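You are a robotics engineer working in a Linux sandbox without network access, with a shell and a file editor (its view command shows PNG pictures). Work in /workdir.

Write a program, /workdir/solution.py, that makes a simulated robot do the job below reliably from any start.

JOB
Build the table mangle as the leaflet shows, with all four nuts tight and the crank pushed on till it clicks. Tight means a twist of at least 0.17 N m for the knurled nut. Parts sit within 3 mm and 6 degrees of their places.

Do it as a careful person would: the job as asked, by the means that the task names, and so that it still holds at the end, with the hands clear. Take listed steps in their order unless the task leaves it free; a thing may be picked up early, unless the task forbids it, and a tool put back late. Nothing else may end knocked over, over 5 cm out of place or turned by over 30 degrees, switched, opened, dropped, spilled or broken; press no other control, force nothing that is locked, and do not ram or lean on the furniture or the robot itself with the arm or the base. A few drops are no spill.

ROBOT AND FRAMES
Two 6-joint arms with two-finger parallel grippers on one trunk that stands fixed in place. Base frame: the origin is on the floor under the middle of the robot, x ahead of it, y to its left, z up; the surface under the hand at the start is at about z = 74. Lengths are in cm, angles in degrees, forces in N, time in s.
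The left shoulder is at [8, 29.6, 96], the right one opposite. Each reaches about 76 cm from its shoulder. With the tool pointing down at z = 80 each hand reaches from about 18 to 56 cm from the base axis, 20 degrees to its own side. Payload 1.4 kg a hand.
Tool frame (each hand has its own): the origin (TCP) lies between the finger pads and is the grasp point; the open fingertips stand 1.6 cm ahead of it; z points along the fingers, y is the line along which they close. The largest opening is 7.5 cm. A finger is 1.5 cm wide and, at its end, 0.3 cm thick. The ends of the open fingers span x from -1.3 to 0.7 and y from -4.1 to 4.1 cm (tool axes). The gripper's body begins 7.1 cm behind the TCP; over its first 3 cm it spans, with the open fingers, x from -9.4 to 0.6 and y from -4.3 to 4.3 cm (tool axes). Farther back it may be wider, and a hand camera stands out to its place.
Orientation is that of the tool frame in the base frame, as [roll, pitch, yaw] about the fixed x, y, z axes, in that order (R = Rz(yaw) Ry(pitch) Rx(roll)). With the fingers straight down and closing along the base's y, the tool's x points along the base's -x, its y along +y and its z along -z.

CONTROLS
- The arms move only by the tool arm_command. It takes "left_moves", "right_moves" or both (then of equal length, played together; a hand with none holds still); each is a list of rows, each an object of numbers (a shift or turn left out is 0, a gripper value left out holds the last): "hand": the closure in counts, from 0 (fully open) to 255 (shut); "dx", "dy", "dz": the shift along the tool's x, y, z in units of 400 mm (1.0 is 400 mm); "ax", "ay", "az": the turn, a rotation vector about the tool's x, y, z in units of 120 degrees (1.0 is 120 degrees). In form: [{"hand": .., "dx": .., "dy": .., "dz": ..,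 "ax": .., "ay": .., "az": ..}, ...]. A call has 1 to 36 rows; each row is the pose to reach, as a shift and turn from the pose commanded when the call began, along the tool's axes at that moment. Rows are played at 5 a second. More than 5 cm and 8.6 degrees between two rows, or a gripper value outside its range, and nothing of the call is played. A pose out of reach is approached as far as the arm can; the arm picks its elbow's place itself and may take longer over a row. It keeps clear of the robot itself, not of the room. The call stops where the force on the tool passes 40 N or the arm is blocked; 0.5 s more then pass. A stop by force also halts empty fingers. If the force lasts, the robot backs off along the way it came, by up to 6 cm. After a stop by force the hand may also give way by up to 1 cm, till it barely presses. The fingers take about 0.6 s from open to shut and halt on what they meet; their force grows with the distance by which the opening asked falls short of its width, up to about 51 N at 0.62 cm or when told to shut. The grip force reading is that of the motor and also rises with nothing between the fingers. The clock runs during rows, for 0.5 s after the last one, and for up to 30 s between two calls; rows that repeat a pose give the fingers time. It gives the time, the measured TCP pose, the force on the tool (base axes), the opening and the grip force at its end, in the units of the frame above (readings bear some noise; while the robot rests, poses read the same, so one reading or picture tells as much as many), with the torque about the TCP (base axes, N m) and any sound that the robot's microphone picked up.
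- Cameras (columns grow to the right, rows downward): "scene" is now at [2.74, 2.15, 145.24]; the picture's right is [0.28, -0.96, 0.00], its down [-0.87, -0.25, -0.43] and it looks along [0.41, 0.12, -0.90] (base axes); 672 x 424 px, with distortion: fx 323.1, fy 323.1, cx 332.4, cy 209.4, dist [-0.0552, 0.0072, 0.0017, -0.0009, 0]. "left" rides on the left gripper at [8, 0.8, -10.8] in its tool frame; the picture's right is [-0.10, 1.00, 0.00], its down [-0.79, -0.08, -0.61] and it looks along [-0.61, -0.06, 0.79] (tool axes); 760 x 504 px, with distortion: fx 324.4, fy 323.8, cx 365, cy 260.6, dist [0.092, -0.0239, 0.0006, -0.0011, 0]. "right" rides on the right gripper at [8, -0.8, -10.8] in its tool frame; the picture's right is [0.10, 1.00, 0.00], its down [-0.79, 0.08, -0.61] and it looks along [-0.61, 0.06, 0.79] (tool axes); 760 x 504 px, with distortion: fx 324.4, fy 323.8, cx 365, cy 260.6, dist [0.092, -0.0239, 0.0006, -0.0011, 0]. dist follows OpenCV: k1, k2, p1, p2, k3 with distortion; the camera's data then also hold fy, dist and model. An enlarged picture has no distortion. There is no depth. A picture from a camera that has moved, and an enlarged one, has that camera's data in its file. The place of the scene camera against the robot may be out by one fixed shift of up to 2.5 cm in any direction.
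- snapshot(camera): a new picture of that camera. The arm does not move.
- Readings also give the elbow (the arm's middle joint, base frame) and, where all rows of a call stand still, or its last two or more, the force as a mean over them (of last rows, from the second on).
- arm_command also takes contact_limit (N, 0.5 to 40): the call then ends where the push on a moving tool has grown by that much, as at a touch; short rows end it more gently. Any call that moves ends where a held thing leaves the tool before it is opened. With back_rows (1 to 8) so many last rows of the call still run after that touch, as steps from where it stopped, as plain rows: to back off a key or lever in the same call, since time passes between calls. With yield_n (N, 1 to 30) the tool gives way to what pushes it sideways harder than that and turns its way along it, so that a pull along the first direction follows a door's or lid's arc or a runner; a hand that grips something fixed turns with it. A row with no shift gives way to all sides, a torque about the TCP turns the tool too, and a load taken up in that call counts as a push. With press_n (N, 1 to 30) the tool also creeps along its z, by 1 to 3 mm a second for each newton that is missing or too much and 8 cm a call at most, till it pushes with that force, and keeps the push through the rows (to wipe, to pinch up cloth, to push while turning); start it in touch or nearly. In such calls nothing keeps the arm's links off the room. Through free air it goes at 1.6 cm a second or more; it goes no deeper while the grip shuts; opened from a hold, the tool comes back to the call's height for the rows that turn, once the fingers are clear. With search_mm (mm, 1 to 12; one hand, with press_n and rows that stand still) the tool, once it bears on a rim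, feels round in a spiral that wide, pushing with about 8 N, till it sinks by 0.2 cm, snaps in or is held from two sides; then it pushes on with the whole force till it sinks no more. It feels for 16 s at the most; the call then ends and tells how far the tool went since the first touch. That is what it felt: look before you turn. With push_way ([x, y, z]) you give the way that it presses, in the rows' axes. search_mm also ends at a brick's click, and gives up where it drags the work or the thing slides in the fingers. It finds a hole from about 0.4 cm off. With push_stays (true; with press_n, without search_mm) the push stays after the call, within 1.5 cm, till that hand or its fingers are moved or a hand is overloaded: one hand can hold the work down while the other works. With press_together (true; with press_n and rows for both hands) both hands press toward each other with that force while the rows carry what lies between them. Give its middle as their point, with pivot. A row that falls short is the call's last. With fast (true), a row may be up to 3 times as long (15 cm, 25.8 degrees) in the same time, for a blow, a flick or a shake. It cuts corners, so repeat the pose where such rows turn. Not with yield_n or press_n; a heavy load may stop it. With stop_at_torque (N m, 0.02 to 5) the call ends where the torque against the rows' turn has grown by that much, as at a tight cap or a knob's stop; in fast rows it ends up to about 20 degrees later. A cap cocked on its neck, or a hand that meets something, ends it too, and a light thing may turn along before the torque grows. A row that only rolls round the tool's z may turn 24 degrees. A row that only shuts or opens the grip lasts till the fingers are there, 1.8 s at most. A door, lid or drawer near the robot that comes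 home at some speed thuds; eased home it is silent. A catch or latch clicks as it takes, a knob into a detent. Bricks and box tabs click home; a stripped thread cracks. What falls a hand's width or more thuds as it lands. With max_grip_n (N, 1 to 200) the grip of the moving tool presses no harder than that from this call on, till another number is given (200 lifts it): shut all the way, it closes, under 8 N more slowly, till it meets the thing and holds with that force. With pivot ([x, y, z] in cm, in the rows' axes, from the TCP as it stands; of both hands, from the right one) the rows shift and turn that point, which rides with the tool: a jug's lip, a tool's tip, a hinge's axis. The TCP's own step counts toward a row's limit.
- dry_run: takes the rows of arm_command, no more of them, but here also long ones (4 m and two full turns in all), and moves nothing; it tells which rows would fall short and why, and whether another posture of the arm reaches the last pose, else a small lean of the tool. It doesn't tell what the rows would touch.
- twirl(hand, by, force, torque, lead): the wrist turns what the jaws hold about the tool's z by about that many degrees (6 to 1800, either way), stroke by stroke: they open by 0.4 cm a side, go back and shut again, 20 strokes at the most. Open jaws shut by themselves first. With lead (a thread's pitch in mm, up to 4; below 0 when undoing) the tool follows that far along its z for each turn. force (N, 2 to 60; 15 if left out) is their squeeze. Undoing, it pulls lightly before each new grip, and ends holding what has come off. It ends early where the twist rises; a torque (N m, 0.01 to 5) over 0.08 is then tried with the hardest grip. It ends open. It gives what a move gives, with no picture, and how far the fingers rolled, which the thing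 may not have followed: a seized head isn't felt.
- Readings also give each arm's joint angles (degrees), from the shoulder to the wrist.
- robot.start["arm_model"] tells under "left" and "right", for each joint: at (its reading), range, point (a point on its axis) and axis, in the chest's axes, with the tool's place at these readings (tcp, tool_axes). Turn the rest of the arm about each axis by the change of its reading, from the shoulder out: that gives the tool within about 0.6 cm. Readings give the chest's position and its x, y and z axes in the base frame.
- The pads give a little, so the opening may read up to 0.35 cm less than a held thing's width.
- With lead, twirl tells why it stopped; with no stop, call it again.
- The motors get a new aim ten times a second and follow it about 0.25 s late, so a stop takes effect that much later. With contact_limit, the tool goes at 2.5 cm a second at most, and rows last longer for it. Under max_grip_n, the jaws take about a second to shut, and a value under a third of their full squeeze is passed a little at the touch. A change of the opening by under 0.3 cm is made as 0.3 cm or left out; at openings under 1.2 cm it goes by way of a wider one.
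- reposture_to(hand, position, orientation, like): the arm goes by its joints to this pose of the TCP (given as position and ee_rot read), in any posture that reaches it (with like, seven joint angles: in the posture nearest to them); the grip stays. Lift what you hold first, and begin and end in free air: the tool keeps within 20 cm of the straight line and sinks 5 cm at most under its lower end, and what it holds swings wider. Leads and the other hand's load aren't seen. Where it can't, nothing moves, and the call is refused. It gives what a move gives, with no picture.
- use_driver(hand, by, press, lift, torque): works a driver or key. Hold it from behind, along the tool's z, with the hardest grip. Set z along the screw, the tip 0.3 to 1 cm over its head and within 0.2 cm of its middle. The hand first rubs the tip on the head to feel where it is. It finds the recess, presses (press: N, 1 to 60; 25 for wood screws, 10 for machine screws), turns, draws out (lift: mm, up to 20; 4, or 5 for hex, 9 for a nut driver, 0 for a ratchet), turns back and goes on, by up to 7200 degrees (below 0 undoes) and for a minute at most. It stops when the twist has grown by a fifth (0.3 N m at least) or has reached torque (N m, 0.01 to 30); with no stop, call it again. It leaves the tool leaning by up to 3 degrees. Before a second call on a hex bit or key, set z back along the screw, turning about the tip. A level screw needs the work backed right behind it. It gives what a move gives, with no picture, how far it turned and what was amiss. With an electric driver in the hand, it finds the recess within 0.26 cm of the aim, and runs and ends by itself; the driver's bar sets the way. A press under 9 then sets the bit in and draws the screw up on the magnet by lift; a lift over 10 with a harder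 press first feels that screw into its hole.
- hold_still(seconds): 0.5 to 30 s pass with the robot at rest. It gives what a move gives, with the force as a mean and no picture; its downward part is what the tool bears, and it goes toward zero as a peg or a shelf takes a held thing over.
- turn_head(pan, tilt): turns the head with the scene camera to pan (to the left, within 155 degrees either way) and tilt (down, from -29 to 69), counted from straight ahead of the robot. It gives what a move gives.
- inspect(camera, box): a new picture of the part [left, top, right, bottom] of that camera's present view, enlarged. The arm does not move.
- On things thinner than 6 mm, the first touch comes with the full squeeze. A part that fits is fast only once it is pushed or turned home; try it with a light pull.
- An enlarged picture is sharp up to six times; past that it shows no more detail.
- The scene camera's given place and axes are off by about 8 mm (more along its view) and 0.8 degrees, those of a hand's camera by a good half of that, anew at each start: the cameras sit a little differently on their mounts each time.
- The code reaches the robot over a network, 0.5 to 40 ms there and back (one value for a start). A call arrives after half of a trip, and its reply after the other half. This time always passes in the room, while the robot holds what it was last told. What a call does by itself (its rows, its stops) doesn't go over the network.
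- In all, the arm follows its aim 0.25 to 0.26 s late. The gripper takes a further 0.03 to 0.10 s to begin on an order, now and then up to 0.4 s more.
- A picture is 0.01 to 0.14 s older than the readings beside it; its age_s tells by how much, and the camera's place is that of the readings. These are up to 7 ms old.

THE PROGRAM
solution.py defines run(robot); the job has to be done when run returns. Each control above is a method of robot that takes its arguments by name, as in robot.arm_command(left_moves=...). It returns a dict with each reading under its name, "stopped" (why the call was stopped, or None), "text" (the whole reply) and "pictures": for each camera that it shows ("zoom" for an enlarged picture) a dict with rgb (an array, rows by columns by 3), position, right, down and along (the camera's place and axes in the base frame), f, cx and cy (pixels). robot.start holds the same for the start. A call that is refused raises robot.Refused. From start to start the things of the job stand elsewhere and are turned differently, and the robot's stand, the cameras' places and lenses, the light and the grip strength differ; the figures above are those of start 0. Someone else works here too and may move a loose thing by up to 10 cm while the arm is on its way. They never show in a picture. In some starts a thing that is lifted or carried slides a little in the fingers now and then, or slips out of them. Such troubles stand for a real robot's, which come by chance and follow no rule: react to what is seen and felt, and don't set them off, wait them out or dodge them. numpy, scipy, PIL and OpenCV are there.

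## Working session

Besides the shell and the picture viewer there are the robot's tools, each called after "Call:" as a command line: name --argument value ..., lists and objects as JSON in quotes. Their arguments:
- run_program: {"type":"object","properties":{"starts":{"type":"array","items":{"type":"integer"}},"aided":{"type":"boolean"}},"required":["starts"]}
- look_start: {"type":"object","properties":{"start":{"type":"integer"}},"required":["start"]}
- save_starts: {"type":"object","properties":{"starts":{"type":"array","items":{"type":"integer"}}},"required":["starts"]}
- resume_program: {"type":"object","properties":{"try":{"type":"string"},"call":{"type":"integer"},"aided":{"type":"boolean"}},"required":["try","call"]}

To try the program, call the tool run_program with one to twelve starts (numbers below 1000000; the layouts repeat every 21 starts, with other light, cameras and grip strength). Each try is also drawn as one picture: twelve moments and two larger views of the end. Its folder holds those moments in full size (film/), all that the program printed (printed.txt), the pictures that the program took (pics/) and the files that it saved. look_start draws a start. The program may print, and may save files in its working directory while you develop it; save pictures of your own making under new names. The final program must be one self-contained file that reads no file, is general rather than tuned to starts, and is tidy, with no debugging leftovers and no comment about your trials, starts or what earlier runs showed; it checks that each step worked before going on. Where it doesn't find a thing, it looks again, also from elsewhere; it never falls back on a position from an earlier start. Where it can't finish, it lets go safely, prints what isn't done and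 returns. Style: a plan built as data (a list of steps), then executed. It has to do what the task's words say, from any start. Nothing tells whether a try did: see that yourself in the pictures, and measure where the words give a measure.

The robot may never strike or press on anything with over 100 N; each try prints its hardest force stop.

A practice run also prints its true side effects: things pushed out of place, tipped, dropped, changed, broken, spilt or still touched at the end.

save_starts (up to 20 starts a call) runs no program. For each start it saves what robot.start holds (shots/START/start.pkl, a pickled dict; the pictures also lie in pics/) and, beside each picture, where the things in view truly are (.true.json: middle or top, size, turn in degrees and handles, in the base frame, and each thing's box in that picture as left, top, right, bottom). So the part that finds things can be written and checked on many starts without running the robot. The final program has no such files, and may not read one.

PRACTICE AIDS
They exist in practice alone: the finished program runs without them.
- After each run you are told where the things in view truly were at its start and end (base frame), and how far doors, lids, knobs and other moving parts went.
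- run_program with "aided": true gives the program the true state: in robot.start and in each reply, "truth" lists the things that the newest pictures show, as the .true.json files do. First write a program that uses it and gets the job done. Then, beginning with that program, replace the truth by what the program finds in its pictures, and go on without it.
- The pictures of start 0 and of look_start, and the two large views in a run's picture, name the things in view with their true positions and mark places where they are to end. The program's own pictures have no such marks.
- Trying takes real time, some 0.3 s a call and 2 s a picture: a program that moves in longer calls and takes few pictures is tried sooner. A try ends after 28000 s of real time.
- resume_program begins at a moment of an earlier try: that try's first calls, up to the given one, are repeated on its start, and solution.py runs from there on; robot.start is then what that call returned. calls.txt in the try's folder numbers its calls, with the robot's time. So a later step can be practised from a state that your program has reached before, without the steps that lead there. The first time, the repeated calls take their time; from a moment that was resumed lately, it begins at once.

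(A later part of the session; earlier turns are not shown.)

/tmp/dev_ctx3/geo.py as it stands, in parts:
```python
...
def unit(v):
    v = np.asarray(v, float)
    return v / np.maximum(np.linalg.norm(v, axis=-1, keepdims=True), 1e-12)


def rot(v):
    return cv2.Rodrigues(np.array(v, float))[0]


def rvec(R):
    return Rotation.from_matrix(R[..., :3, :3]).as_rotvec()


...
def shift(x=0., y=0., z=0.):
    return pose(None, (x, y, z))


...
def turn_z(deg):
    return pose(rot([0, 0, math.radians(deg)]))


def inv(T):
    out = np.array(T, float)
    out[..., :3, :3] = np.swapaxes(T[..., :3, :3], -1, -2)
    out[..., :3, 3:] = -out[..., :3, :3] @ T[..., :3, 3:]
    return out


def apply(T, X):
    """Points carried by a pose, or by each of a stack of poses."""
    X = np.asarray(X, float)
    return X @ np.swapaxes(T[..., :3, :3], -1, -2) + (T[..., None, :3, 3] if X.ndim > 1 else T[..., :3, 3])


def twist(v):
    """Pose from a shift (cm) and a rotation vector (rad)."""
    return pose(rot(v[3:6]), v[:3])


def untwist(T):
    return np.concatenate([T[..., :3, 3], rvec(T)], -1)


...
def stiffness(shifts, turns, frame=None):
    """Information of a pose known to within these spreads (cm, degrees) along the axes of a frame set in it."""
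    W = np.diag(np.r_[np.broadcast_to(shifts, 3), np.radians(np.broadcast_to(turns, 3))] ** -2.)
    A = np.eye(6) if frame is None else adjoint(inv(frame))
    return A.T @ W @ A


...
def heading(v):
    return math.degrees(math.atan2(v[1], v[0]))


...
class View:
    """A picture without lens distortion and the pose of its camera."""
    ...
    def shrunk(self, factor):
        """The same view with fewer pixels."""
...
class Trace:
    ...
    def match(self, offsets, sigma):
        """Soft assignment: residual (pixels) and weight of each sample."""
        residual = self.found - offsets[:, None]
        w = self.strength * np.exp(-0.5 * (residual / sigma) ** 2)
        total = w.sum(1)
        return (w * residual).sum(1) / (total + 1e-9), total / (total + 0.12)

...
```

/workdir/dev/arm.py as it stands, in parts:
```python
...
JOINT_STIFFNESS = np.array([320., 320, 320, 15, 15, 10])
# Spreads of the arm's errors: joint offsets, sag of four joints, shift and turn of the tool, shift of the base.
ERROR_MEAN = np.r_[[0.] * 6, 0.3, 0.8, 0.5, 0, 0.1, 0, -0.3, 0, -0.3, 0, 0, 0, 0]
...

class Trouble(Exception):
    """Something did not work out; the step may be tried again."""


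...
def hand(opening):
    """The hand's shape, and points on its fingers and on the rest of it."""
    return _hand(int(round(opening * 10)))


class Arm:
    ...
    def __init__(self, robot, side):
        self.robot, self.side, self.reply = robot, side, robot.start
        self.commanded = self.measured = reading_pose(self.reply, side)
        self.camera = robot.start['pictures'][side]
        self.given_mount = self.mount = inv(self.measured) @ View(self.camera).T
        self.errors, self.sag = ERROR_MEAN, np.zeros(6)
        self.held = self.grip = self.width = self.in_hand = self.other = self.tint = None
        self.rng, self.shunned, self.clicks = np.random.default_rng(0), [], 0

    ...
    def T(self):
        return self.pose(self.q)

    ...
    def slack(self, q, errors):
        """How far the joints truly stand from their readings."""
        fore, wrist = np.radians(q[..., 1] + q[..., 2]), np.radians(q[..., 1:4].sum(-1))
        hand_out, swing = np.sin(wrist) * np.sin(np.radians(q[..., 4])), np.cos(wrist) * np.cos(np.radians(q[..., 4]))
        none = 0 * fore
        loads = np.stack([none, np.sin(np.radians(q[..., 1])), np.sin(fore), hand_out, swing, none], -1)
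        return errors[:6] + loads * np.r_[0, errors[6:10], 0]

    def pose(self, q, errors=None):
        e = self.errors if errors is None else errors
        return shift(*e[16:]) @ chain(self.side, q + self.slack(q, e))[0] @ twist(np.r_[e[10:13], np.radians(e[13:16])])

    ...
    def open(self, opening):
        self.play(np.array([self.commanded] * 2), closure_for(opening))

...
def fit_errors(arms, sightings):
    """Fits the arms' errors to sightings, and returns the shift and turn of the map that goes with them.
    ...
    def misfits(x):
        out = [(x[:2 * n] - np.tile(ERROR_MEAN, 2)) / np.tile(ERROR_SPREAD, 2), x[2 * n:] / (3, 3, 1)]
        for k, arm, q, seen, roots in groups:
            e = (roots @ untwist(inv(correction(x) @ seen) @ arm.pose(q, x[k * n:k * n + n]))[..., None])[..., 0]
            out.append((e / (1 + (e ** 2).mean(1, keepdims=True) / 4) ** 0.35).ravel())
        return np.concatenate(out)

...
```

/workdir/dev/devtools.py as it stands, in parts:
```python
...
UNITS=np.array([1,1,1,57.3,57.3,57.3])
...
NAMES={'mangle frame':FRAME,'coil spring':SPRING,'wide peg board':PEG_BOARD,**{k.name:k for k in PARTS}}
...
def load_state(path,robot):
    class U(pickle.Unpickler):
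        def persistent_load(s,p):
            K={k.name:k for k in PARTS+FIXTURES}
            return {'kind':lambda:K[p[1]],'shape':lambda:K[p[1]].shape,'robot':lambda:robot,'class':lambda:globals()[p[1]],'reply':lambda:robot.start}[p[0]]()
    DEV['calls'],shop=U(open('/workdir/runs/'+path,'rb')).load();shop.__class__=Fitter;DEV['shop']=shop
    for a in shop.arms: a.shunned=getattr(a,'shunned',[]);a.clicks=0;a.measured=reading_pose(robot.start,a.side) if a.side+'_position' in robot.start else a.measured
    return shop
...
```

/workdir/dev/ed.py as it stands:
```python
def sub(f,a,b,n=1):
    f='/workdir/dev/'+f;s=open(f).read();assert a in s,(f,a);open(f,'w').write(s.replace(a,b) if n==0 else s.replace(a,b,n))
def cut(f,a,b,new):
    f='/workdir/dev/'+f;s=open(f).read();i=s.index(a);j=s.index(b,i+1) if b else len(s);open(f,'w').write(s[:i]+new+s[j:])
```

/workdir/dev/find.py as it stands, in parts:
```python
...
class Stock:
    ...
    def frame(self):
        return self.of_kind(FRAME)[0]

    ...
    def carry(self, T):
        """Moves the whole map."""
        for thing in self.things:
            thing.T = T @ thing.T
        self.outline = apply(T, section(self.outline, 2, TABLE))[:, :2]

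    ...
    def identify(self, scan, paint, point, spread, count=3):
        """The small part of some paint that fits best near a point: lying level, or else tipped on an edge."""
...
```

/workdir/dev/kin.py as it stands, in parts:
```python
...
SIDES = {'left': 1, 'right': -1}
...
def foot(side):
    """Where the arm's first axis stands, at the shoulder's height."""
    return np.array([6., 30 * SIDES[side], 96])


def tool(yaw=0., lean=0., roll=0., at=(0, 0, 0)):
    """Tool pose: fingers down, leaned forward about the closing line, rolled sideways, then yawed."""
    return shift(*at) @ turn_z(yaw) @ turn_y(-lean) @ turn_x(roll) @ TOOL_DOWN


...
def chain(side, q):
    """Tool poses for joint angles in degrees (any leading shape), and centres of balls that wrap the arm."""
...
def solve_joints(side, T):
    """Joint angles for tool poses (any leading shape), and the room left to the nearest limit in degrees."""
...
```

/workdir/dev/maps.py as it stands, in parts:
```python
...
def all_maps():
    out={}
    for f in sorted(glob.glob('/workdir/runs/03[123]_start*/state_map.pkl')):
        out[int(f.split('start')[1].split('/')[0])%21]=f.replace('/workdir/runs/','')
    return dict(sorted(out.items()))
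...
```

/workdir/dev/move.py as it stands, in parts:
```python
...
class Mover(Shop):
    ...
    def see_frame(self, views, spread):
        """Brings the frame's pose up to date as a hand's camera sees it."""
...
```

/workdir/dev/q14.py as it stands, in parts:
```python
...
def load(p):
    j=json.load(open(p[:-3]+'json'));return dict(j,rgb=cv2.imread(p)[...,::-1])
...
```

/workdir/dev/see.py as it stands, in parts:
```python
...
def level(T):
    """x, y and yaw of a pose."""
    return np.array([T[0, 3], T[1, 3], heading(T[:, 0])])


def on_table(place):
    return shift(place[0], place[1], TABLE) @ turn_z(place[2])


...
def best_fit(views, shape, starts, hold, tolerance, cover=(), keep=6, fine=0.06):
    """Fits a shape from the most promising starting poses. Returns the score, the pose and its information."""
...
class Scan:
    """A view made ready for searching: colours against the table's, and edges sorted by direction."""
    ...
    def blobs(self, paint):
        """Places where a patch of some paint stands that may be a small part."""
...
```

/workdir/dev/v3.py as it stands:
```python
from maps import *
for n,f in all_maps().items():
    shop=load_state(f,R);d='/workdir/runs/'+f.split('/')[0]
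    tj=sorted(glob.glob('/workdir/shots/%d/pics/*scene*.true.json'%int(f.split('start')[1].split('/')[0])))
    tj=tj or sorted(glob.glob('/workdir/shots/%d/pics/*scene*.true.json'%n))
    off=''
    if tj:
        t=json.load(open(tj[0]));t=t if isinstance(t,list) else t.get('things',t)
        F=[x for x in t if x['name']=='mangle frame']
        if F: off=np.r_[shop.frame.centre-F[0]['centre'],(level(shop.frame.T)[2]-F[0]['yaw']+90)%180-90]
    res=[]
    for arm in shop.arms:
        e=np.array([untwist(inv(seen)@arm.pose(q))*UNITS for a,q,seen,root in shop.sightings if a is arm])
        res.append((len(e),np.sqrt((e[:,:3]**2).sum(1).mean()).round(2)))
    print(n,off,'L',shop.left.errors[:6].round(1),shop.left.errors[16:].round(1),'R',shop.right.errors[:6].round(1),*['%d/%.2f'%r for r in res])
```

```bash
cd /workdir/dev; sed -n 1,76p kin.py; grep " sight " ../runs/031_start33/log.txt | head -4; python3 -c "
import json,glob
f=sorted(glob.glob('/workdir/shots/12/pics/*scene*.true.json'))[0];t=json.load(open(f));print(str(t)[:700])"; ls ../runs/031_start33/pics | grep true | head -3
```

```text
from geo import *

# ---------------------------------------------------------------- the arms

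SIDES = {'left': 1, 'right': -1}
RANGES = np.array([[-148, 173], [-88, 118], [2, 175], [-88, 88], [2, 178], [-118, 118]], float)
UPPER_ARM, FOREARM, WRIST = 26.4, math.hypot(24.5, 6), 7.4
TOOL_DOWN = pose(np.diag([-1., 1, -1]))
FULL_OPENING, TIP = 7.5, 1.55
# Cross sections of a finger: z, back edge x, inner and outer y counted from the pad.
FINGER = [(1.47, -0.1, 0, 0.2), (1.45, -0.39, 0, 0.25), (0.6, -1.19, 0, 0.39), (-0.4, -2.04, 0, 0.58),
          (-1.4, -2.87, 0, 0.81), (-2.2, -3.66, 0.1, 1.12), (-3.1, -4.5, 0.15, 1.52), (-4.2, -5.91, 0.25, 1.98),
          (-5.1, -8.2, 0.29, 2.34)]
FINGER_FRONT = 0.64


def foot(side):
    """Where the arm's first axis stands, at the shoulder's height."""
    return np.array([6., 30 * SIDES[side], 96])


def tool(yaw=0., lean=0., roll=0., at=(0, 0, 0)):
    """Tool pose: fingers down, leaned forward about the closing line, rolled sideways, then yawed."""
    return shift(*at) @ turn_z(yaw) @ turn_y(-lean) @ turn_x(roll) @ TOOL_DOWN


def spin(axis, angle):
    R = np.zeros(np.shape(angle) + (3, 3))
    i, j = (axis + 1) % 3, (axis + 2) % 3
    R[..., axis, axis] = 1
    R[..., i, i] = R[..., j, j] = np.cos(angle)
    R[..., j, i] = np.sin(angle)
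    R[..., i, j] = -R[..., j, i]
    return R


def chain(side, q):
    """Tool poses for joint angles in degrees (any leading shape), and centres of balls that wrap the arm."""
    s, a = SIDES[side], np.radians(q)
    base = spin(2, -s * a[..., 0])
    upper = base @ spin(1, a[..., 1])
    fore = upper @ spin(1, a[..., 2])
    wrist = fore @ spin(1, a[..., 3])
    R = wrist @ spin(0, -s * a[..., 4]) @ spin(1, a[..., 5]) @ np.array([[1., 0, 0], [0, 0, -s], [0, s, 0]])
    elbow = foot(side) + 2 * base[..., 0] + UPPER_ARM * upper[..., 2]
    fourth = elbow + fore @ np.array([-6, 0, 24.5])
    fifth = fourth + WRIST * wrist[..., 2]
    T = np.zeros(R.shape[:-2] + (4, 4))
    T[..., :3, :3], T[..., :3, 3], T[..., 3, 3] = R, fifth + R @ np.array([4.4, 0, 16.63]), 1
    balls = [elbow, fourth, fifth, fifth - 3.5 * wrist[..., 0], fifth - 7 * wrist[..., 0]]
    balls += [elbow + fore @ np.array([-6, 0, k]) for k in (6., 12., 18.)] + [elbow - 9 * upper[..., 2]]
    return T, np.stack(balls, -2)


def solve_joints(side, T):
    """Joint angles for tool poses (any leading shape), and the room left to the nearest limit in degrees."""
    s = SIDES[side]
    x, z = T[..., :3, 0], T[..., :3, 2]
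    wrist = T[..., :3, 3] - 16.63 * z - 4.4 * x - foot(side)
    azimuth = np.arctan2(wrist[..., 1], wrist[..., 0])
    out = np.stack([np.cos(azimuth), np.sin(azimuth), 0 * azimuth], -1)
    across = np.stack([-np.sin(azimuth), np.cos(azimuth), 0 * azimuth], -1)
    pitch = np.arctan2((z * out).sum(-1), z[..., 2])
    r = np.hypot(wrist[..., 0], wrist[..., 1]) - 2 - WRIST * np.sin(pitch)
    h = wrist[..., 2] - WRIST * np.cos(pitch)
    span = np.hypot(r, h)
    bend = np.arccos(np.clip((span ** 2 - UPPER_ARM ** 2 - FOREARM ** 2) / (2 * UPPER_ARM * FOREARM), -1, 1))
    q2 = np.arctan2(r, h) - np.arctan2(FOREARM * np.sin(bend), UPPER_ARM + FOREARM * np.cos(bend))
    q3 = bend + math.atan2(6, 24.5)
    x0 = out * np.cos(pitch)[..., None] - np.sin(pitch)[..., None] * (0, 0, 1)
    q6 = -s * np.arctan2((np.cross(x0, x) * z).sum(-1), (x0 * x).sum(-1))
    q5 = np.arccos(np.clip(-s * (z * across).sum(-1), -1, 1))
    q = wrap(np.degrees(np.stack([-s * azimuth, q2, q3, pitch - q2 - q3, q5, q6], -1)))
    room = np.minimum(q - RANGES[:, 0], RANGES[:, 1] - q).min(-1)
    return q, np.minimum(room, 8 * (UPPER_ARM + FOREARM - span))

c20 sight left frame 0.51 (3.95 5.28) #2
c23 sight left frame 0.53 (0.79 0.74) #3
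c26 sight left peg board 0.74 (1.70 2.02) #4
c29 sight left drive roller 0.72 (0.71 2.48) #5
{'time_s': 0.0, 'things': [{'name': 'mangle frame', 'centre': [54.3, 24.5, 84.7], 'size': [30.0, 18.8, 21.4], 'yaw': -3.0, 'tilt': 0, 'foot_top_z': [74.0, 95.4], 'box': [258, 53, 367, 193]}, {'name': 'drip pan', 'centre': [39.3, 68.5, 75.0], 'size': [20.0, 5.5, 2.0], 'yaw': 133.0, 'tilt': 0, 'foot_top_z': [74.0, 76.0], 'box': [115, 115, 169, 149]}, {'name': 'drive roller', 'centre': [46.9, 42.9, 77.4], 'size': [5.0, 5.0, 31.6], 'yaw': 97.0, 'tilt': 90, 'foot_top_z': [74.8, 80.0], 'box': [200, 86, 251, 190]}, {'name': 'top roller', 'centre': [44.5, 51.4, 77.4], 'size': [5.0, 5.0, 28.8], 'yaw': -83.0, 'tilt': 90, 'foot_top_z': [74.8, 80.0], 'box': [164, 88, 218, 184]}, {'name': 'wooden bearing
```

```bash
cd /workdir/dev; cat > v4.py <<'EOF'
from maps import *
import re
DATA={}
for n,f in all_maps().items():
    shop=load_state(f,R);d='/workdir/runs/'+f.split('/')[0]
    tr=json.load(open(sorted(glob.glob('/workdir/shots/%d/pics/*scene*.true.json'%n))[0]))['things']
    names=[(m[1],m[2]) for m in (re.match(r'c\d+ sight (\w+) ([a-z ]+) ([\d.]+)',l) for l in open(d+'/log.txt')) if m and float(m[3])>=.42]
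    if len(names)!=len(shop.sightings): print(n,'mismatch',len(names),len(shop.sightings));continue
    out=[]
    for (side,name),(arm,q,seen,root) in zip(names,shop.sightings):
        th=[t for t in shop.things if t.kind.name==name]
        eye=seen@arm.mount
        t=max(th,key=lambda t:unit(t.centre-eye[:3,3])@eye[:3,2])
        c=[x for x in tr if NAMES.get(x['name']) is t.kind]
        if not c: continue
        x=min(c,key=lambda x:np.linalg.norm(np.array(x['centre'])-t.centre))
        if np.linalg.norm(np.array(x['centre'])-t.centre)>3.5: continue
        yaw=x['yaw']-90*('roller' in name);dy=(yaw-heading(t.T[:,0])+90)%180-90
        C=shift(*x['centre'])@turn_z(dy)@shift(*-t.centre)
        out.append((side,q,seen,C@seen,root,name))
    DATA[n]=out
pickle.dump(DATA,open('sight.pkl','wb'));print({n:len(v) for n,v in DATA.items()})
EOF
python3 v4.py
cat > v5.py <<'EOF'
from maps import *
DATA=pickle.load(open('sight.pkl','rb'))
class A(Arm):
    def __init__(s,side): s.side=side
def fit(side,S,spread,mean=ERROR_MEAN):
    a=A(side);q=np.array([s[1] for s in S]);seen=np.array([s[3] for s in S]);roots=np.array([s[4] for s in S])
    def mis(x):
        e=(roots@untwist(inv(seen)@a.pose(q,x))[...,None])[...,0]
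        return np.r_[(x-mean)/spread,(e/(1+(e**2).mean(1,keepdims=True)/4)**.35).ravel()]
    r=least_squares(mis,mean,x_scale='jac',max_nfev=40);J=r.jac
    ev=r.cost+.5*np.linalg.slogdet(J.T@J)[1]+np.log(spread).sum()
    return r.x,ev,untwist(inv(seen)@a.pose(q,r.x))*UNITS
def sp(j13=.7,j46=2,sag=.5,ts=.15,tt=(.25,.25,.7),bs=.35): return np.r_[[j13]*3,[j46]*3,[sag]*4,np.broadcast_to(ts,3),np.broadcast_to(tt,3),np.broadcast_to(bs,3)]
if __name__=='__main__':
  for side in SIDES:
    raw=np.concatenate([untwist(inv(np.array([s[3] for s in S]))@chain(side,np.array([s[1] for s in S]))[0])*UNITS for S in [[s for s in v if s[0]==side] for v in DATA.values()] if S])
    print(side,'raw rms',np.sqrt((raw**2).mean(0)),'mean',raw.mean(0))
  for name,spread in dict(M0=sp(),turn=sp(tt=3),tshift=sp(ts=1.5),base=sp(bs=1.5),turn_only=sp(j46=.4,tt=3),all=sp(ts=1.5,tt=3,bs=1.5),sag=sp(sag=2)).items():
    res=[fit(side,S,spread) for v in DATA.values() for side in SIDES for S in [[s for s in v if s[0]==side]] if len(S)>4]
    e=np.concatenate([r[2] for r in res]);X=np.array([r[0] for r in res])
    print(name,'evidence %.0f'%sum(r[1] for r in res),'median |e|',np.median(np.abs(e),0));print('   rms',np.sqrt((X**2).mean(0)).round(1))
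EOF
python3 v5.py
```

```text
{0: 11, 1: 11, 2: 12, 3: 12, 4: 12, 5: 15, 6: 13, 7: 13, 8: 14, 9: 13, 10: 14, 11: 12, 12: 12, 13: 12, 14: 12, 15: 13, 16: 13, 17: 8, 18: 11, 19: 11}
left raw rms [0.54 0.57 0.58 2.27 1.9  2.44] mean [-0.1   0.02 -0.09 -0.17  0.28  0.11]
right raw rms [0.62 0.61 0.59 2.23 1.79 2.38] mean [-0.27 -0.02  0.01 -0.3  -0.3   0.36]
M0 evidence 1463 median |e| [0.14 0.14 0.14 0.34 0.31 0.26]
   rms [0.4 0.3 0.3 2.3 1.5 1.8 0.4 0.8 0.5 0.2 0.1 0.1 0.3 0.1 0.3 0.2 0.8 0.2 0.2]
turn evidence 1628 median |e| [0.14 0.13 0.14 0.33 0.31 0.26]
   rms [0.4 0.3 0.3 2.3 1.5 1.2 0.4 0.7 0.5 0.2 0.1 0.1 0.3 0.3 0.3 1.1 0.8 0.2 0.2]
tshift evidence 1660 median |e| [0.14 0.14 0.13 0.33 0.31 0.26]
   rms [0.4 0.3 0.3 2.3 1.5 1.8 0.4 0.7 0.5 0.2 0.1 0.1 0.4 0.1 0.3 0.2 0.8 0.2 0.1]
base evidence 1480 median |e| [0.13 0.14 0.13 0.34 0.31 0.25]
   rms [0.4 0.3 0.2 2.3 1.5 1.8 0.4 0.8 0.5 0.2 0.1 0.1 0.3 0.1 0.3 0.2 1.  0.3 0.3]
turn_only evidence 1908 median |e| [0.16 0.15 0.15 0.33 0.34 0.28]
   rms [0.3 0.4 0.7 0.8 1.1 0.1 0.5 0.8 0.5 0.3 0.1 0.1 0.3 0.4 0.4 1.9 0.8 0.2 0.4]
all evidence 1834 median |e| [0.13 0.13 0.13 0.32 0.32 0.25]
   rms [0.4 0.3 0.2 2.4 1.5 0.6 0.4 0.8 0.5 0.2 0.1 0.1 0.4 0.2 0.3 1.4 1.  0.3 0.3]
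sag evidence 1585 median |e| [0.14 0.13 0.14 0.34 0.32 0.26]
   rms [0.4 0.4 0.3 2.2 1.5 1.8 0.5 0.9 0.8 0.4 0.1 0.1 0.3 0.1 0.3 0.2 0.8 0.2 0.2]
```

```bash
cd /workdir/dev; cat > v6.py <<'EOF'
from v5 import *
import v5
def variant(share):
    def pose_(self,q,e):
        sl=self.slack(q,e);T=chain(self.side,q+sl)[0]
        part=sl.copy();part[...,3:]*=share
        T[...,:3,3]=chain(self.side,q+part)[0][...,:3,3]
        return shift(*e[16:])@T@twist(np.r_[e[10:13],np.radians(e[13:16])])
    A.pose=pose_
def report(name,spread,mean=ERROR_MEAN):
    res=[fit(side,S,spread,mean) for v in DATA.values() for side in SIDES for S in [[s for s in v if s[0]==side]] if len(S)>4]
    e=np.concatenate([r[2] for r in res]);X=np.array([r[0] for r in res])
    print(name,'evidence %.0f'%sum(r[1] for r in res),'median |e|',np.median(np.abs(e),0));print('   mean',X.mean(0).round(1));print('   std',X.std(0).round(1))
    return X
if __name__=='__main__':
  X=report('base',sp(bs=1.5));sg=np.array([1 if side=='left' else -1 for v in DATA.values() for side in SIDES for S in [[s for s in v if s[0]==side]] if len(S)>4])
  for s in (1,-1): print(np.linalg.lstsq(np.c_[X[:,3:6],np.ones(len(X))][sg==s],X[sg==s][:,[0,1,2,16,17,18]],rcond=None)[0])
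  for share in (0,.3,.6):
    variant(share);report(share,sp())
EOF
python3 v6.py
```

```text
base evidence 1480 median |e| [0.13 0.14 0.13 0.34 0.31 0.25]
   mean [-0.   0.  -0.1 -0.3 -0.3 -0.2  0.3  0.7  0.5 -0.1  0.1  0.  -0.3 -0.  -0.3 -0.   0.3  0.1  0. ]
   std [0.4 0.3 0.2 2.3 1.4 1.8 0.2 0.2 0.1 0.2 0.1 0.1 0.1 0.1 0.1 0.2 0.9 0.3 0.3]
[[-0.03  0.02 -0.01  0.39 -0.02 -0.05]
 [ 0.26 -0.04  0.1   0.05 -0.09  0.01]
 [-0.01 -0.07 -0.07 -0.07  0.05 -0.08]
 [ 0.04 -0.19 -0.04  0.42  0.07 -0.12]]
[[ 0.02 -0.05 -0.04  0.38 -0.03 -0.09]
 [ 0.24 -0.09 -0.02 -0.03  0.15 -0.04]
 [ 0.1  -0.05 -0.04  0.02 -0.15 -0.02]
 [ 0.07  0.18 -0.08  0.42 -0.08  0.14]]
0 evidence 1692 median |e| [0.18 0.16 0.15 0.38 0.35 0.26]
   mean [-0.   0.  -0.1 -0.1 -0.3 -0.2  0.3  0.6  0.5 -0.1  0.1 -0.  -0.3 -0.  -0.3 -0.   0.3  0.  -0. ]
   std [0.2 0.4 0.8 1.7 1.5 1.7 0.3 0.5 0.1 0.3 0.1 0.1 0.1 0.2 0.1 0.2 0.6 0.2 0.2]
0.3 evidence 1581 median |e| [0.18 0.15 0.14 0.36 0.36 0.25]
   mean [-0.   0.  -0.1 -0.2 -0.3 -0.2  0.3  0.7  0.5 -0.1  0.1 -0.  -0.3 -0.  -0.3 -0.   0.3  0.  -0. ]
   std [0.3 0.3 0.6 2.  1.5 1.8 0.3 0.4 0.1 0.3 0.1 0.1 0.1 0.1 0.1 0.2 0.6 0.2 0.2]
0.6 evidence 1496 median |e| [0.16 0.15 0.14 0.36 0.35 0.26]
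   mean [-0.1  0.  -0.1 -0.2 -0.3 -0.2  0.3  0.7  0.5 -0.1  0.1  0.  -0.3 -0.  -0.2 -0.   0.3  0.1 -0. ]
   std [0.4 0.3 0.3 2.2 1.5 1.8 0.2 0.3 0.2 0.3 0.1 0.1 0.1 0.1 0.1 0.2 0.7 0.2 0.2]
```

```bash
cd /workdir/dev; cat > v7.py <<'EOF'
from v5 import *
MIR=np.ones(19);MIR[[11,13,15,17]]=-1
sets=[(side,S) for v in DATA.values() for side in SIDES for S in [[s for s in v if s[0]==side]] if len(S)>3]
def fit2(side,S,mean,spread,B):
    a=A(side);q=np.array([s[1] for s in S]);seen=np.array([s[3] for s in S]);roots=np.array([s[4] for s in S])
    m=MIR if side=='right' else 1
    def full(z): return mean+z*spread+(z*spread)[3:6]@B
    def mis(z):
        e=(roots@untwist(inv(seen)@a.pose(q,full(z)*m))[...,None])[...,0]
        return np.r_[z,(e/(1+(e**2).mean(1,keepdims=True)/4)**.35).ravel()]
    r=least_squares(mis,np.zeros(19),max_nfev=30);H=r.jac.T@r.jac
    M=np.diag(spread);M[:,3:6]+=B.T*spread[3:6]
    return full(r.x),M@np.linalg.inv(H)@M.T,r.cost+.5*np.linalg.slogdet(H)[1],untwist(inv(seen)@a.pose(q,full(r.x)*m))*UNITS
mean=ERROR_MEAN.copy();mean[16]=.4;spread=sp();B=np.zeros((3,19));B[0,16]=.385;B[1,0]=.25
for it in range(14):
    res=[fit2(side,S,mean,spread,B) for side,S in sets]
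    X=np.array([r[0] for r in res]);C=np.mean([r[1] for r in res],0)+np.cov(X.T,bias=True)
    print(it,'evidence %.0f'%sum(r[2] for r in res),end='; ')
    Bn=np.linalg.solve(C[3:6,3:6],C[3:6]);free=[0,1,2,16,17,18];B=np.zeros((3,19));B[:,free]=Bn[:,free]
    mean=X.mean(0)-X.mean(0)[3:6]@B;mean[3:6]=0
    spread=np.sqrt(np.diag(C)-np.einsum('ij,ik,kj->j',B,C[3:6,3:6],B))
print();print('mean',mean);print('spread',spread);print(B[:,free]);print(np.median(np.abs(np.concatenate([r[3] for r in res])),0))
EOF
python3 v7.py
```

```text
0 evidence 1396; 1 evidence 1269; 2 evidence 1217; 3 evidence 1186; 4 evidence 1164; 5 evidence 1149; 6 evidence 1138; 7 evidence 1129; 8 evidence 1122; 9 evidence 1117; 10 evidence 1112; 11 evidence 1109; 12 evidence 1106; 13 evidence 1103; 
mean [ 0.06 -0.07 -0.03  0.    0.    0.    0.35  0.68  0.47 -0.08  0.08 -0.01 -0.29 -0.11 -0.2   0.13  0.38  0.05 -0.04]
spread [0.06 0.09 0.08 2.44 1.49 2.06 0.14 0.11 0.2  0.12 0.04 0.03 0.05 0.07 0.1  0.31 0.04 0.05 0.05]
[[-0.01 -0.   -0.05  0.37 -0.01 -0.09]
 [ 0.25 -0.06  0.04 -0.01 -0.12 -0.02]
 [ 0.03 -0.06 -0.04 -0.03  0.07 -0.06]]
[0.15 0.16 0.15 0.39 0.37 0.27]
```

```bash
cd /workdir/dev; cat > /tmp/e.py <<'EOF'
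from ed import *
cut('arm.py','# Spreads of the arm','\n\nclass Trouble','''# The errors of the left arm: joint offsets, sag of four joints, shift and turn of the tool, shift of the base.
# The offsets of the wrist's three joints come with others that keep the fingertips near their readings.
ERROR_MEAN = np.array([0.06, -0.07, -0.03, 0, 0, 0, 0.35, 0.68, 0.47, -0.08, 0.08, 0, -0.29, -0.11, -0.2, 0.13, 0.38, 0.05, -0.04])
ERROR_SPREAD = np.r_[[0.13] * 3, 2.4, 1.7, 2.1, [0.2] * 4, [0.06] * 3, 0.15, 0.15, 0.35, [0.08] * 3]
ERROR_COUPLING = np.zeros((3, len(ERROR_MEAN)))
ERROR_COUPLING[:, [0, 1, 2, 16, 17, 18]] = [(-0.01, 0, -0.05, 0.37, -0.01, -0.09), (0.25, -0.06, 0.04, -0.01, -0.12, -0.02),
                                            (0.03, -0.06, -0.04, -0.03, 0.07, -0.06)]
ERROR_SIGNS = {side: np.r_[[1] * 11, sign, 1, sign, 1, sign, 1, sign, 1] for side, sign in SIDES.items()}
''')
sub('arm.py',"self.errors, self.sag = ERROR_MEAN, np.zeros(6)","self.errors, self.sag = ERROR_MEAN * ERROR_SIGNS[side], np.zeros(6)")
sub('arm.py','''        out = [(x[:2 * n] - np.tile(ERROR_MEAN, 2)) / np.tile(ERROR_SPREAD, 2), x[2 * n:] / (3, 3, 1)]
''','''        errors = x[:2 * n].reshape(2, n) * [ERROR_SIGNS[arm.side] for arm in arms] - ERROR_MEAN
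        out = [((errors - errors[:, 3:6] @ ERROR_COUPLING) / ERROR_SPREAD).ravel(), x[2 * n:] / (3, 3, 1)]
''')
EOF
PYTHONPATH=.:$PYTHONPATH python3 /tmp/e.py; sed -i 's/^    shop=load_state(f,R);d=/    shop=load_state(f,R);shop.carry(fit_errors(shop.arms,shop.sightings));d=/' v3.py; python3 v3.py | cut -c1-150
```

```text
0 [ 0.08 -0.08 -0.2  -0.08] L [-0.2  0.2 -0.1  4.4 -0.3 -2.9] [ 2.1 -0.1 -0.3] R [-1.   0.1 -0.3  1.7 -4.6  2.1] 9/0.53 7/0.83
1 [ 0.14  0.15 -0.05 -0.09] L [-0.4 -0.1 -0.  -2.  -1.8  1.2] [-0.4  0.3  0.1] R [-0.2  0.1  0.   0.3 -0.8 -1.2] 9/0.43 7/0.56
2 [ 0.38  0.05 -0.2  -0.22] L [ 0.2 -0.1  0.  -1.8  0.5  1.4] [-0.3  0.1 -0. ] R [ 0.1 -0.1 -0.1  2.3  0.   1.2] 9/0.49 7/0.83
3 [ 0.24  0.15 -0.17 -0.23] L [-0.4  0.   0.  -3.2 -1.9  0.6] [-0.8  0.3  0.2] R [-0.7  0.1 -0.  -1.3 -3.2  1.3] 9/0.39 7/0.87
4 [ 0.13  0.06 -0.14 -0.06] L [ 0.4 -0.3 -0.  -1.2  1.1  2.7] [-0.2  0.1 -0.1] R [ 0.2 -0.2  0.1 -3.1  0.3  2.4] 9/0.43 7/0.65
5 [ 0.04 -0.04 -0.13  0.61] L [-0.4  0.1 -0.1 -0.3 -1.8 -0.4] [ 0.3  0.2 -0. ] R [-0.2 -0.1  0.  -3.1 -1.   1.8] 9/0.38 7/0.44
6 [ 0.12  0.08 -0.18  0.45] L [-0.1  0.2  0.2 -4.  -0.8 -0.7] [-1.1  0.1  0.3] R [-0.2  0.1  0.1 -0.8 -0.8 -2.5] 9/0.46 7/0.68
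7 [ 0.06 -0.05 -0.19  0.33] L [-0.3 -0.1 -0.1 -1.1 -1.8  1.9] [-0.1  0.4 -0. ] R [ 0.2  0.1  0.3 -0.9  0.9 -2.6] 9/0.51 7/1.23
8 [ 0.    0.03 -0.18  0.39] L [ 0.5 -0.3 -0.2  2.4  1.1  2.7] [ 1.2  0.  -0.5] R [ 0.4  0.1  0.2 -1.   1.4 -3.2] 9/0.49 7/0.67
9 [ 0.1   0.06 -0.18  0.64] L [-0.1  0.   0.  -1.7 -0.6 -0.3] [-0.2  0.1  0.1] R [-0.2  0.1  0.1 -0.9 -1.1 -1.1] 9/0.37 7/0.55
10 [ 0.1   0.01 -0.2  -0.06] L [ 0.1 -0.1 -0.1  0.8  0.3  0.7] [ 0.7  0.1 -0.2] R [-0.3  0.1  0.  -0.3 -1.4 -1.3] 9/0.40 7/0.60
11 [ 0.13  0.16 -0.17  0.38] L [ 0.2  0.1  0.2 -0.5  0.7 -3.1] [ 0.3 -0.3  0.2] R [ 0.3  0.   0.1  1.   0.9 -2.1] 9/0.93 7/0.50
12 [ 0.24  0.05 -0.2  -0.15] L [ 0.1 -0.2 -0.3  5.8  0.3  2. ] [ 2.4  0.1 -0.7] R [-0.3  0.2 -0.1  3.7 -1.1 -2.8] 9/0.70 7/0.43
13 [ 0.14  0.03 -0.18  0.12] L [-0.   0.  -0.   0.  -0.4 -0.6] [ 0.4  0.1 -0. ] R [ 0.8 -0.2  0.1 -3.   2.   2.1] 9/0.30 7/0.41
14 [ 0.24  0.03 -0.21  0.05] L [-0.4  0.1 -0.2  2.  -1.5  0.3] [ 1.1  0.2 -0.2] R [ 0.2 -0.2  0.  -2.1  0.1  1.9] 9/0.84 7/0.85
15 [ 0.12  0.14 -0.21 -0.02] L [-0.6  0.3  0.   1.9 -2.4 -3.6] [ 1.2  0.1 -0. ] R [ 0.   0.   0.   1.1 -0.4 -1.1] 9/0.68 7/0.58
16 [ 0.19 -0.05 -0.14 -0.29] L [ 0.1 -0.1  0.1 -2.   0.1 -0.3] [-0.4 -0.   0.1] R [ 0.4 -0.   0.   2.2  1.8 -1.5] 9/0.58 7/0.95
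17 [ 0.08  0.09 -0.15  0.19] L [ 0.  -0.1 -0.   0.7 -0.2  0. ] [ 0.6  0.  -0.1] R [ 0.3  0.1  0.2 -0.1  1.2 -4.1] 9/0.45 7/0.34
18 [-0.03 -0.02 -0.02  0.73] L [ 1.2 -0.6  0.3 -6.9  4.   5.5] [-2.4  0.1  0.1] R [ 0.  -0.1  0.  -0.7  0.1 -0.2] 9/0.76 7/0.65
19 [ 0.15 -0.01 -0.2   0.29] L [-0.2 -0.  -0.1 -0.8 -1.4  1.4] [ 0.   0.3 -0.1] R [-0.3 -0.1 -0.2  1.7 -1.7  3.5] 9/0.43 7/0.41
```

```bash
cd /workdir/dev; cat >> maps.py <<'EOF'
def hand_view(arm,f,opening=4.6):
    v=View(dict(json.load(open(f+'.json')),rgb=cv2.imread(f+'.png')[...,::-1]))
    q=solve_joints(arm.side,v.T@inv(arm.given_mount))[0];v.q=q;v.tool=arm.pose(q);v.T=v.tool@arm.mount
    v.cover=[(hand(opening)[0],v.tool,.12)];return v
EOF
cat > v8.py <<'EOF'
from maps import *
for new in (0,1):
    shop=load_state('036_start33/state_1.pkl',R)
    if new: shop.carry(fit_errors(shop.arms,shop.sightings))
    for n,arm,p in ((361,shop.left,(52.7,8.8,75)),(364,shop.right,(22.4,-21.6,75.7)),(399,shop.left,(35,-32,75)),(421,shop.right,(35,-32,75)),(439,shop.left,(44,10,75))):
        v=hand_view(arm,'/workdir/runs/036_start33/pics/%d_zoom'%n);p=np.array(p)
        s=Scan(v.shrunk(.5),p+np.random.uniform(-8,8,(3000,3))*(1,1,0),arm.tint)
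        b=min(s.blobs('brown'),key=lambda b:np.linalg.norm(b-p));t=shop.identify(s,'brown',b,1.,4);print(new,n,t.centre,round(t.score,2),v.q)
    v=hand_view(shop.left,'/workdir/runs/036_start33/pics/446_zoom')
    if new: shop.frame.T=on_table((38,22.7,-124))
    print(level(shop.frame.T));shop.see_frame([v],1.);print(shop.frame.centre,level(shop.frame.T),shop.frame.T[2])
EOF
python3 v8.py
```

```text
0 361 [51.97  8.55 75.1 ] 0.6 [ 29.58  68.57  31.59  73.72  89.24 -55.6 ]
0 364 [ 20.1 -21.8  75.8] 0.54 [ 35.8    7.56 135.36  41.11  98.13  17.87]
0 399 [ 34.31 -33.22  75.1 ] 0.61 [67.54 77.64 22.15 28.79 94.49  3.41]
0 421 [ 32.93 -32.1   75.1 ] 0.57 [ -4.4    9.13 130.52  28.01 103.46  60.76]
0 439 [41.38  9.75 75.1 ] 0.64 [23.25 38.05 88.55 46.68 89.53 80.59]
[  35.54   22.7  -123.03]
[35.11 22.79 84.31] [  34.89   22.89 -123.23] [ 0.   -0.02  1.   73.41]
1 361 [54.19  8.39 75.1 ] 0.61 [ 29.58  68.57  31.59  73.72  89.24 -55.6 ]
1 364 [ 22.21 -21.66  75.88] 0.52 [ 35.8    7.56 135.36  41.11  98.13  17.87]
1 399 [ 36.11 -32.86  75.1 ] 0.67 [67.54 77.64 22.15 28.79 94.49  3.41]
1 421 [ 35.09 -32.28  75.1 ] 0.61 [ -4.4    9.13 130.52  28.01 103.46  60.76]
1 439 [43.65  9.59 75.1 ] 0.64 [23.25 38.05 88.55 46.68 89.53 80.59]
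[  38.    22.7 -124. ]
[37.44 22.75 84.38] [  37.21   22.82 -123.71] [ 0.01 -0.02  1.   73.48]
```

```bash
cd /workdir/dev; cat > v9.py <<'EOF'
from maps import *
shop=load_state('036_start33/state_1.pkl',R);shop.carry(fit_errors(shop.arms,shop.sightings))
print(shop.left.errors);print(untwist(inv(shop.left.given_mount)@shop.left.mount)*UNITS)
for n,arm,p in ((361,shop.left,(52.7,8.8,75)),(399,shop.left,(35,-32,75)),(439,shop.left,(44,10,75))):
    v=hand_view(arm,'/workdir/runs/036_start33/pics/%d_zoom'%n);p=np.array(p)
    s=Scan(v.shrunk(.5),p+np.random.uniform(-8,8,(3000,3))*(1,1,0),arm.tint)
    b=min(s.blobs('brown'),key=lambda b:np.linalg.norm(b-p));t=shop.identify(s,'brown',b,1.,4)
    sc,T,_=best_fit([v],t.shape,[t.T],stiffness(3,6),.1,fine=.03);print(n,t.centre,sc,apply(T,t.shape.centre),T[2,:3]*57.3,'eye',v.T[:3,3])
for a,q,seen,root in shop.sightings:
    if a is shop.left:
        P=a.pose(q);w=np.linalg.svd(root)[1]
        print(q.round(0),(P-seen)[:3,3],rvec(P@inv(seen))*57.3,np.linalg.norm(root@untwist(inv(seen)@P)).round(1))
EOF
python3 v9.py; grep -E "sight left" ../runs/031_start33/log.txt | cut -c1-50
```

```text
[ 0.13 -0.22 -0.32  5.76  0.27  2.04  0.4   0.81  0.43  0.09  0.02 -0.03 -0.22 -0.3  -0.07  0.11  2.45  0.08 -0.69]
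[ 0.11  0.12 -0.21  0.22 -0.13  0.05]
361 [54.19  8.39 75.1 ] 0.6364073153230939 [54.2   8.38 75.06] [ 0.57 -0.2  57.3 ] eye [52.72 16.78 93.27]
399 [ 36.11 -32.86  75.1 ] 0.6629207412382856 [ 36.04 -32.74  75.19] [-0.25 -1.77 57.27] eye [ 28.78 -19.12  84.48]
439 [43.65  9.59 75.1 ] 0.6120591501177188 [43.65  9.6  75.07] [ 0.65  0.27 57.3 ] eye [39.58  3.36 93.31]
[ 56.  19.  94.  62. 131.  71.] [-0.31  0.11  0.25] [-0.42 -0.13 -0.02] 2.4
[-53.  15.  85.  81.  51. -96.] [-0.32 -0.21 -0.11] [-0.14  0.06  0.28] 1.9
[  42.   63.   39.   76.   51. -108.] [ 1.22  0.01 -0.58] [-0.77  1.69 -0.24] 8.8
[ -4.  46.  67.  68. 115. -36.] [ 0.48 -0.7  -0.16] [ 2.46  0.18 -0.55] 4.0
[-29.  -5. 146.  14.  72.  80.] [ 0.12 -0.23 -0.27] [ 2.06  0.32 -0.21] 1.3
[ 41.   7. 140. -14.  69. -46.] [ 0.37  0.1  -0.31] [-0.76  2.02 -0.36] 5.4
[ 78.  31.  87.  41. 109. -88.] [ 0.44 -0.76  0.26] [1.83 1.14 0.18] 5.0
[-11. -15. 150.  23.  64. -99.] [ 0.03  0.1  -0.02] [-0.19  0.35 -0.22] 1.3
[-68.  -3. 147.   6.  49. -81.] [-0.34  0.39 -0.07] [-0.14 -0.08 -0.38] 3.1
c20 sight left frame 0.51 (3.95 5.28) #2
c23 sight left frame 0.53 (0.79 0.74) #3
c26 sight left peg board 0.74 (1.70 2.02) #4
c29 sight left drive roller 0.72 (0.71 2.48) #5
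c32 sight left drive roller 0.65 (0.25 2.04) #6
c35 sight left peg board 0.67 (0.49 2.42) #7
c37 sight left peg board 0.70 (0.53 2.22) #8
c40 sight left top rail 0.65 (0.39 0.37) #9
c42 sight left top roller 0.64 (0.45 0.36) #10
```

```bash
cd /workdir/dev; cat > v10.py <<'EOF'
from maps import *
DATA=pickle.load(open('sight.pkl','rb'))
sets=[(side,S) for v in DATA.values() for side in SIDES for S in [[s for s in v if s[0]==side]] if len(S)>3]
MIR=np.diag([1,-1,1,1.])
class A(Arm):
    def __init__(s,side): s.side=side
a=A('left');Q=[];SEEN=[];ROOT=[];IDX=[]
M6=np.diag([1,-1,1,-1,1,-1.])
for k,(side,S) in enumerate(sets):
    for s in S:
        Q.append(s[1]);IDX.append(k);SEEN.append(s[3] if side=='left' else MIR@s[3]@MIR);ROOT.append(s[4] if side=='left' else s[4]@M6)
Q,SEEN,ROOT,IDX=map(np.array,(Q,SEEN,ROOT,IDX));N=len(sets)
T0=chain('left',Q)[0]
def columns():
    cols={}
    for i in range(19):
        e=np.zeros(19);e[i]=.01;cols['e%d'%i]=untwist(inv(T0)@a.pose(Q,e))/.01
    R=T0[:,:3,:3];az=-np.radians(Q[:,0]);out=np.c_[np.cos(az),np.sin(az),0*az];tan=np.c_[-np.sin(az),np.cos(az),0*az]
    def world(v): return np.c_[np.einsum('nij,ni->nj',R,v),np.zeros((len(Q),3))]
    cols['radial']=world(out);cols['tangent']=world(tan)
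    for n,ang in(('upper',Q[:,1]),('fore',Q[:,1]+Q[:,2]),('wrist',Q[:,1:4].sum(1))):
        cols[n]=world(out*np.sin(np.radians(ang))[:,None]+np.cos(np.radians(ang))[:,None]*(0,0,1))
    for i in range(3):
        d=np.zeros(3);d[i]=np.radians(.01);cols['baseturn%d'%i]=untwist(inv(T0)@shift(*foot('left'))@pose(rot(d))@shift(*-foot('left'))@T0)/.01
    for i in range(6): cols['gain%d'%i]=cols['e%d'%i]*((Q[:,i]-Q[:,i].mean())/57.3)[:,None]
    return cols
C=columns();Y=untwist(inv(T0)@SEEN)
def solve(free,names=None,W0=None,its=40,mean=None):
    mean=mean or ['e%d'%i for i in range(19) if i not in(3,4,5)]
    J=np.stack([C[n] for n in free],-1);Jm=np.stack([C[n] for n in mean],-1);Jw=np.stack([C['e%d'%i] for i in(3,4,5)],-1)
    B=np.zeros((len(free),3));mu=np.zeros(len(mean));wt=np.ones(len(Q));w=np.zeros((N,3))
    for it in range(its):
        Rw=ROOT*wt[:,None,None];G=Rw@(Jw+J@B);r=(Rw@(Y-Jm@mu)[...,None])[...,0]
        for k in range(N):
            g=G[IDX==k].reshape(-1,3);w[k]=np.linalg.solve(g.T@g+np.eye(3)/6,g.T@r[IDX==k].ravel())
        D=np.concatenate([(J[...,None]*w[IDX][:,None,None,:]).reshape(len(Q),6,-1),Jm],-1);D=(Rw@D).reshape(-1,D.shape[-1])
        r=(Rw@(Y-(Jw@w[IDX][...,None])[...,0])[...,None]).ravel()
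        x=np.linalg.solve(D.T@D+np.eye(D.shape[1])*2,D.T@r);B=x[:B.size].reshape(B.shape);mu=x[B.size:]
        E=Y-Jm@mu-((Jw+J@B)@w[IDX][...,None])[...,0];e=(ROOT@E[...,None])[...,0]
        wt=(1+(e**2).mean(1)/2)**-.5
    return (6*np.log(1+(e**2).mean(1)/2)).sum(),B,mu,E,w
if __name__=='__main__':
    base=['e0','e1','e2','e16','e17','e18']
    for free in (base[:3],base[3:],base,base+['radial','tangent'],base+['upper','fore','wrist'],base+['e10','e11','e12'],base+['baseturn0','baseturn1'],base[3:]+['baseturn0','baseturn1','baseturn2'],base+['gain%d'%i for i in range(6)]):
        c,B,mu,E,w=solve(free);print('%.0f'%c,free);print(B.T)
    c0=solve(base)[0];std=['e%d'%i for i in range(19) if i not in(3,4,5)]
    print({n:round(c0-solve(base,its=15,mean=std+[n])[0]) for n in C if n[0]!='e'})
EOF
python3 v10.py
```

```text
1246 ['e0', 'e1', 'e2']
[[-0.1   0.53 -0.61]
 [ 0.4   0.04 -0.05]
 [-0.04 -0.   -0.  ]]
707 ['e16', 'e17', 'e18']
[[ 0.4  -0.   -0.07]
 [-0.07 -0.28 -0.01]
 [ 0.02  0.06 -0.01]]
658 ['e0', 'e1', 'e2', 'e16', 'e17', 'e18']
[[ 0.    0.02  0.09  0.44 -0.   -0.03]
 [ 0.26 -0.04  0.03 -0.01 -0.12 -0.02]
 [ 0.01 -0.02 -0.09 -0.05  0.06 -0.05]]
651 ['e0', 'e1', 'e2', 'e16', 'e17', 'e18', 'radial', 'tangent']
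[[-0.02  0.05  0.05  0.44  0.   -0.03 -0.02 -0.03]
 [ 0.3  -0.03  0.   -0.01 -0.14 -0.02 -0.02  0.06]
 [ 0.02 -0.01 -0.1  -0.05  0.06 -0.05 -0.01  0.02]]
656 ['e0', 'e1', 'e2', 'e16', 'e17', 'e18', 'upper', 'fore', 'wrist']
[[-0.    0.06  0.12  0.48 -0.01  0.05 -0.05 -0.01  0.01]
 [ 0.27 -0.05  0.09  0.01 -0.12  0.05 -0.   -0.01  0.06]
 [ 0.   -0.01 -0.09 -0.04  0.06 -0.05  0.   -0.01  0.  ]]
654 ['e0', 'e1', 'e2', 'e16', 'e17', 'e18', 'e10', 'e11', 'e12']
[[ 0.    0.03  0.11  0.44 -0.    0.02  0.01 -0.01  0.04]
 [ 0.26 -0.04  0.03 -0.01 -0.12 -0.01 -0.   -0.    0.01]
 [ 0.   -0.02 -0.08 -0.05  0.06 -0.04 -0.01 -0.02  0.02]]
649 ['e0', 'e1', 'e2', 'e16', 'e17', 'e18', 'baseturn0', 'baseturn1']
[[ 0.01  0.03  0.09  0.44 -0.   -0.03  0.   -0.01]
 [ 0.24 -0.09  0.03 -0.   -0.12 -0.   -0.05  0.09]
 [ 0.   -0.06 -0.08 -0.04  0.06 -0.04 -0.01  0.05]]
647 ['e16', 'e17', 'e18', 'baseturn0', 'baseturn1', 'baseturn2']
[[ 0.39 -0.01 -0.07  0.    0.    0.  ]
 [-0.01 -0.11  0.02 -0.06  0.05 -0.25]
 [ 0.    0.06 -0.   -0.01  0.01 -0.01]]
648 ['e0', 'e1', 'e2', 'e16', 'e17', 'e18', 'gain0', 'gain1', 'gain2', 'gain3', 'gain4', 'gain5']
[[ 0.    0.01  0.24  0.5  -0.01  0.    0.03 -0.11 -0.09  0.03  0.05  0.01]
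 [ 0.27 -0.01  0.07  0.01 -0.11  0.01 -0.02  0.    0.02  0.09 -0.02 -0.  ]
 [-0.   -0.1  -0.05 -0.04  0.05 -0.08  0.01  0.09  0.02 -0.    0.01 -0.02]]
{'radial': -11, 'tangent': -11, 'upper': -11, 'fore': -11, 'wrist': -11, 'baseturn0': 5, 'baseturn1': 60, 'baseturn2': -11, 'gain0': -9, 'gain1': -11, 'gain2': -11, 'gain3': -11, 'gain4': -11, 'gain5': -9}
```

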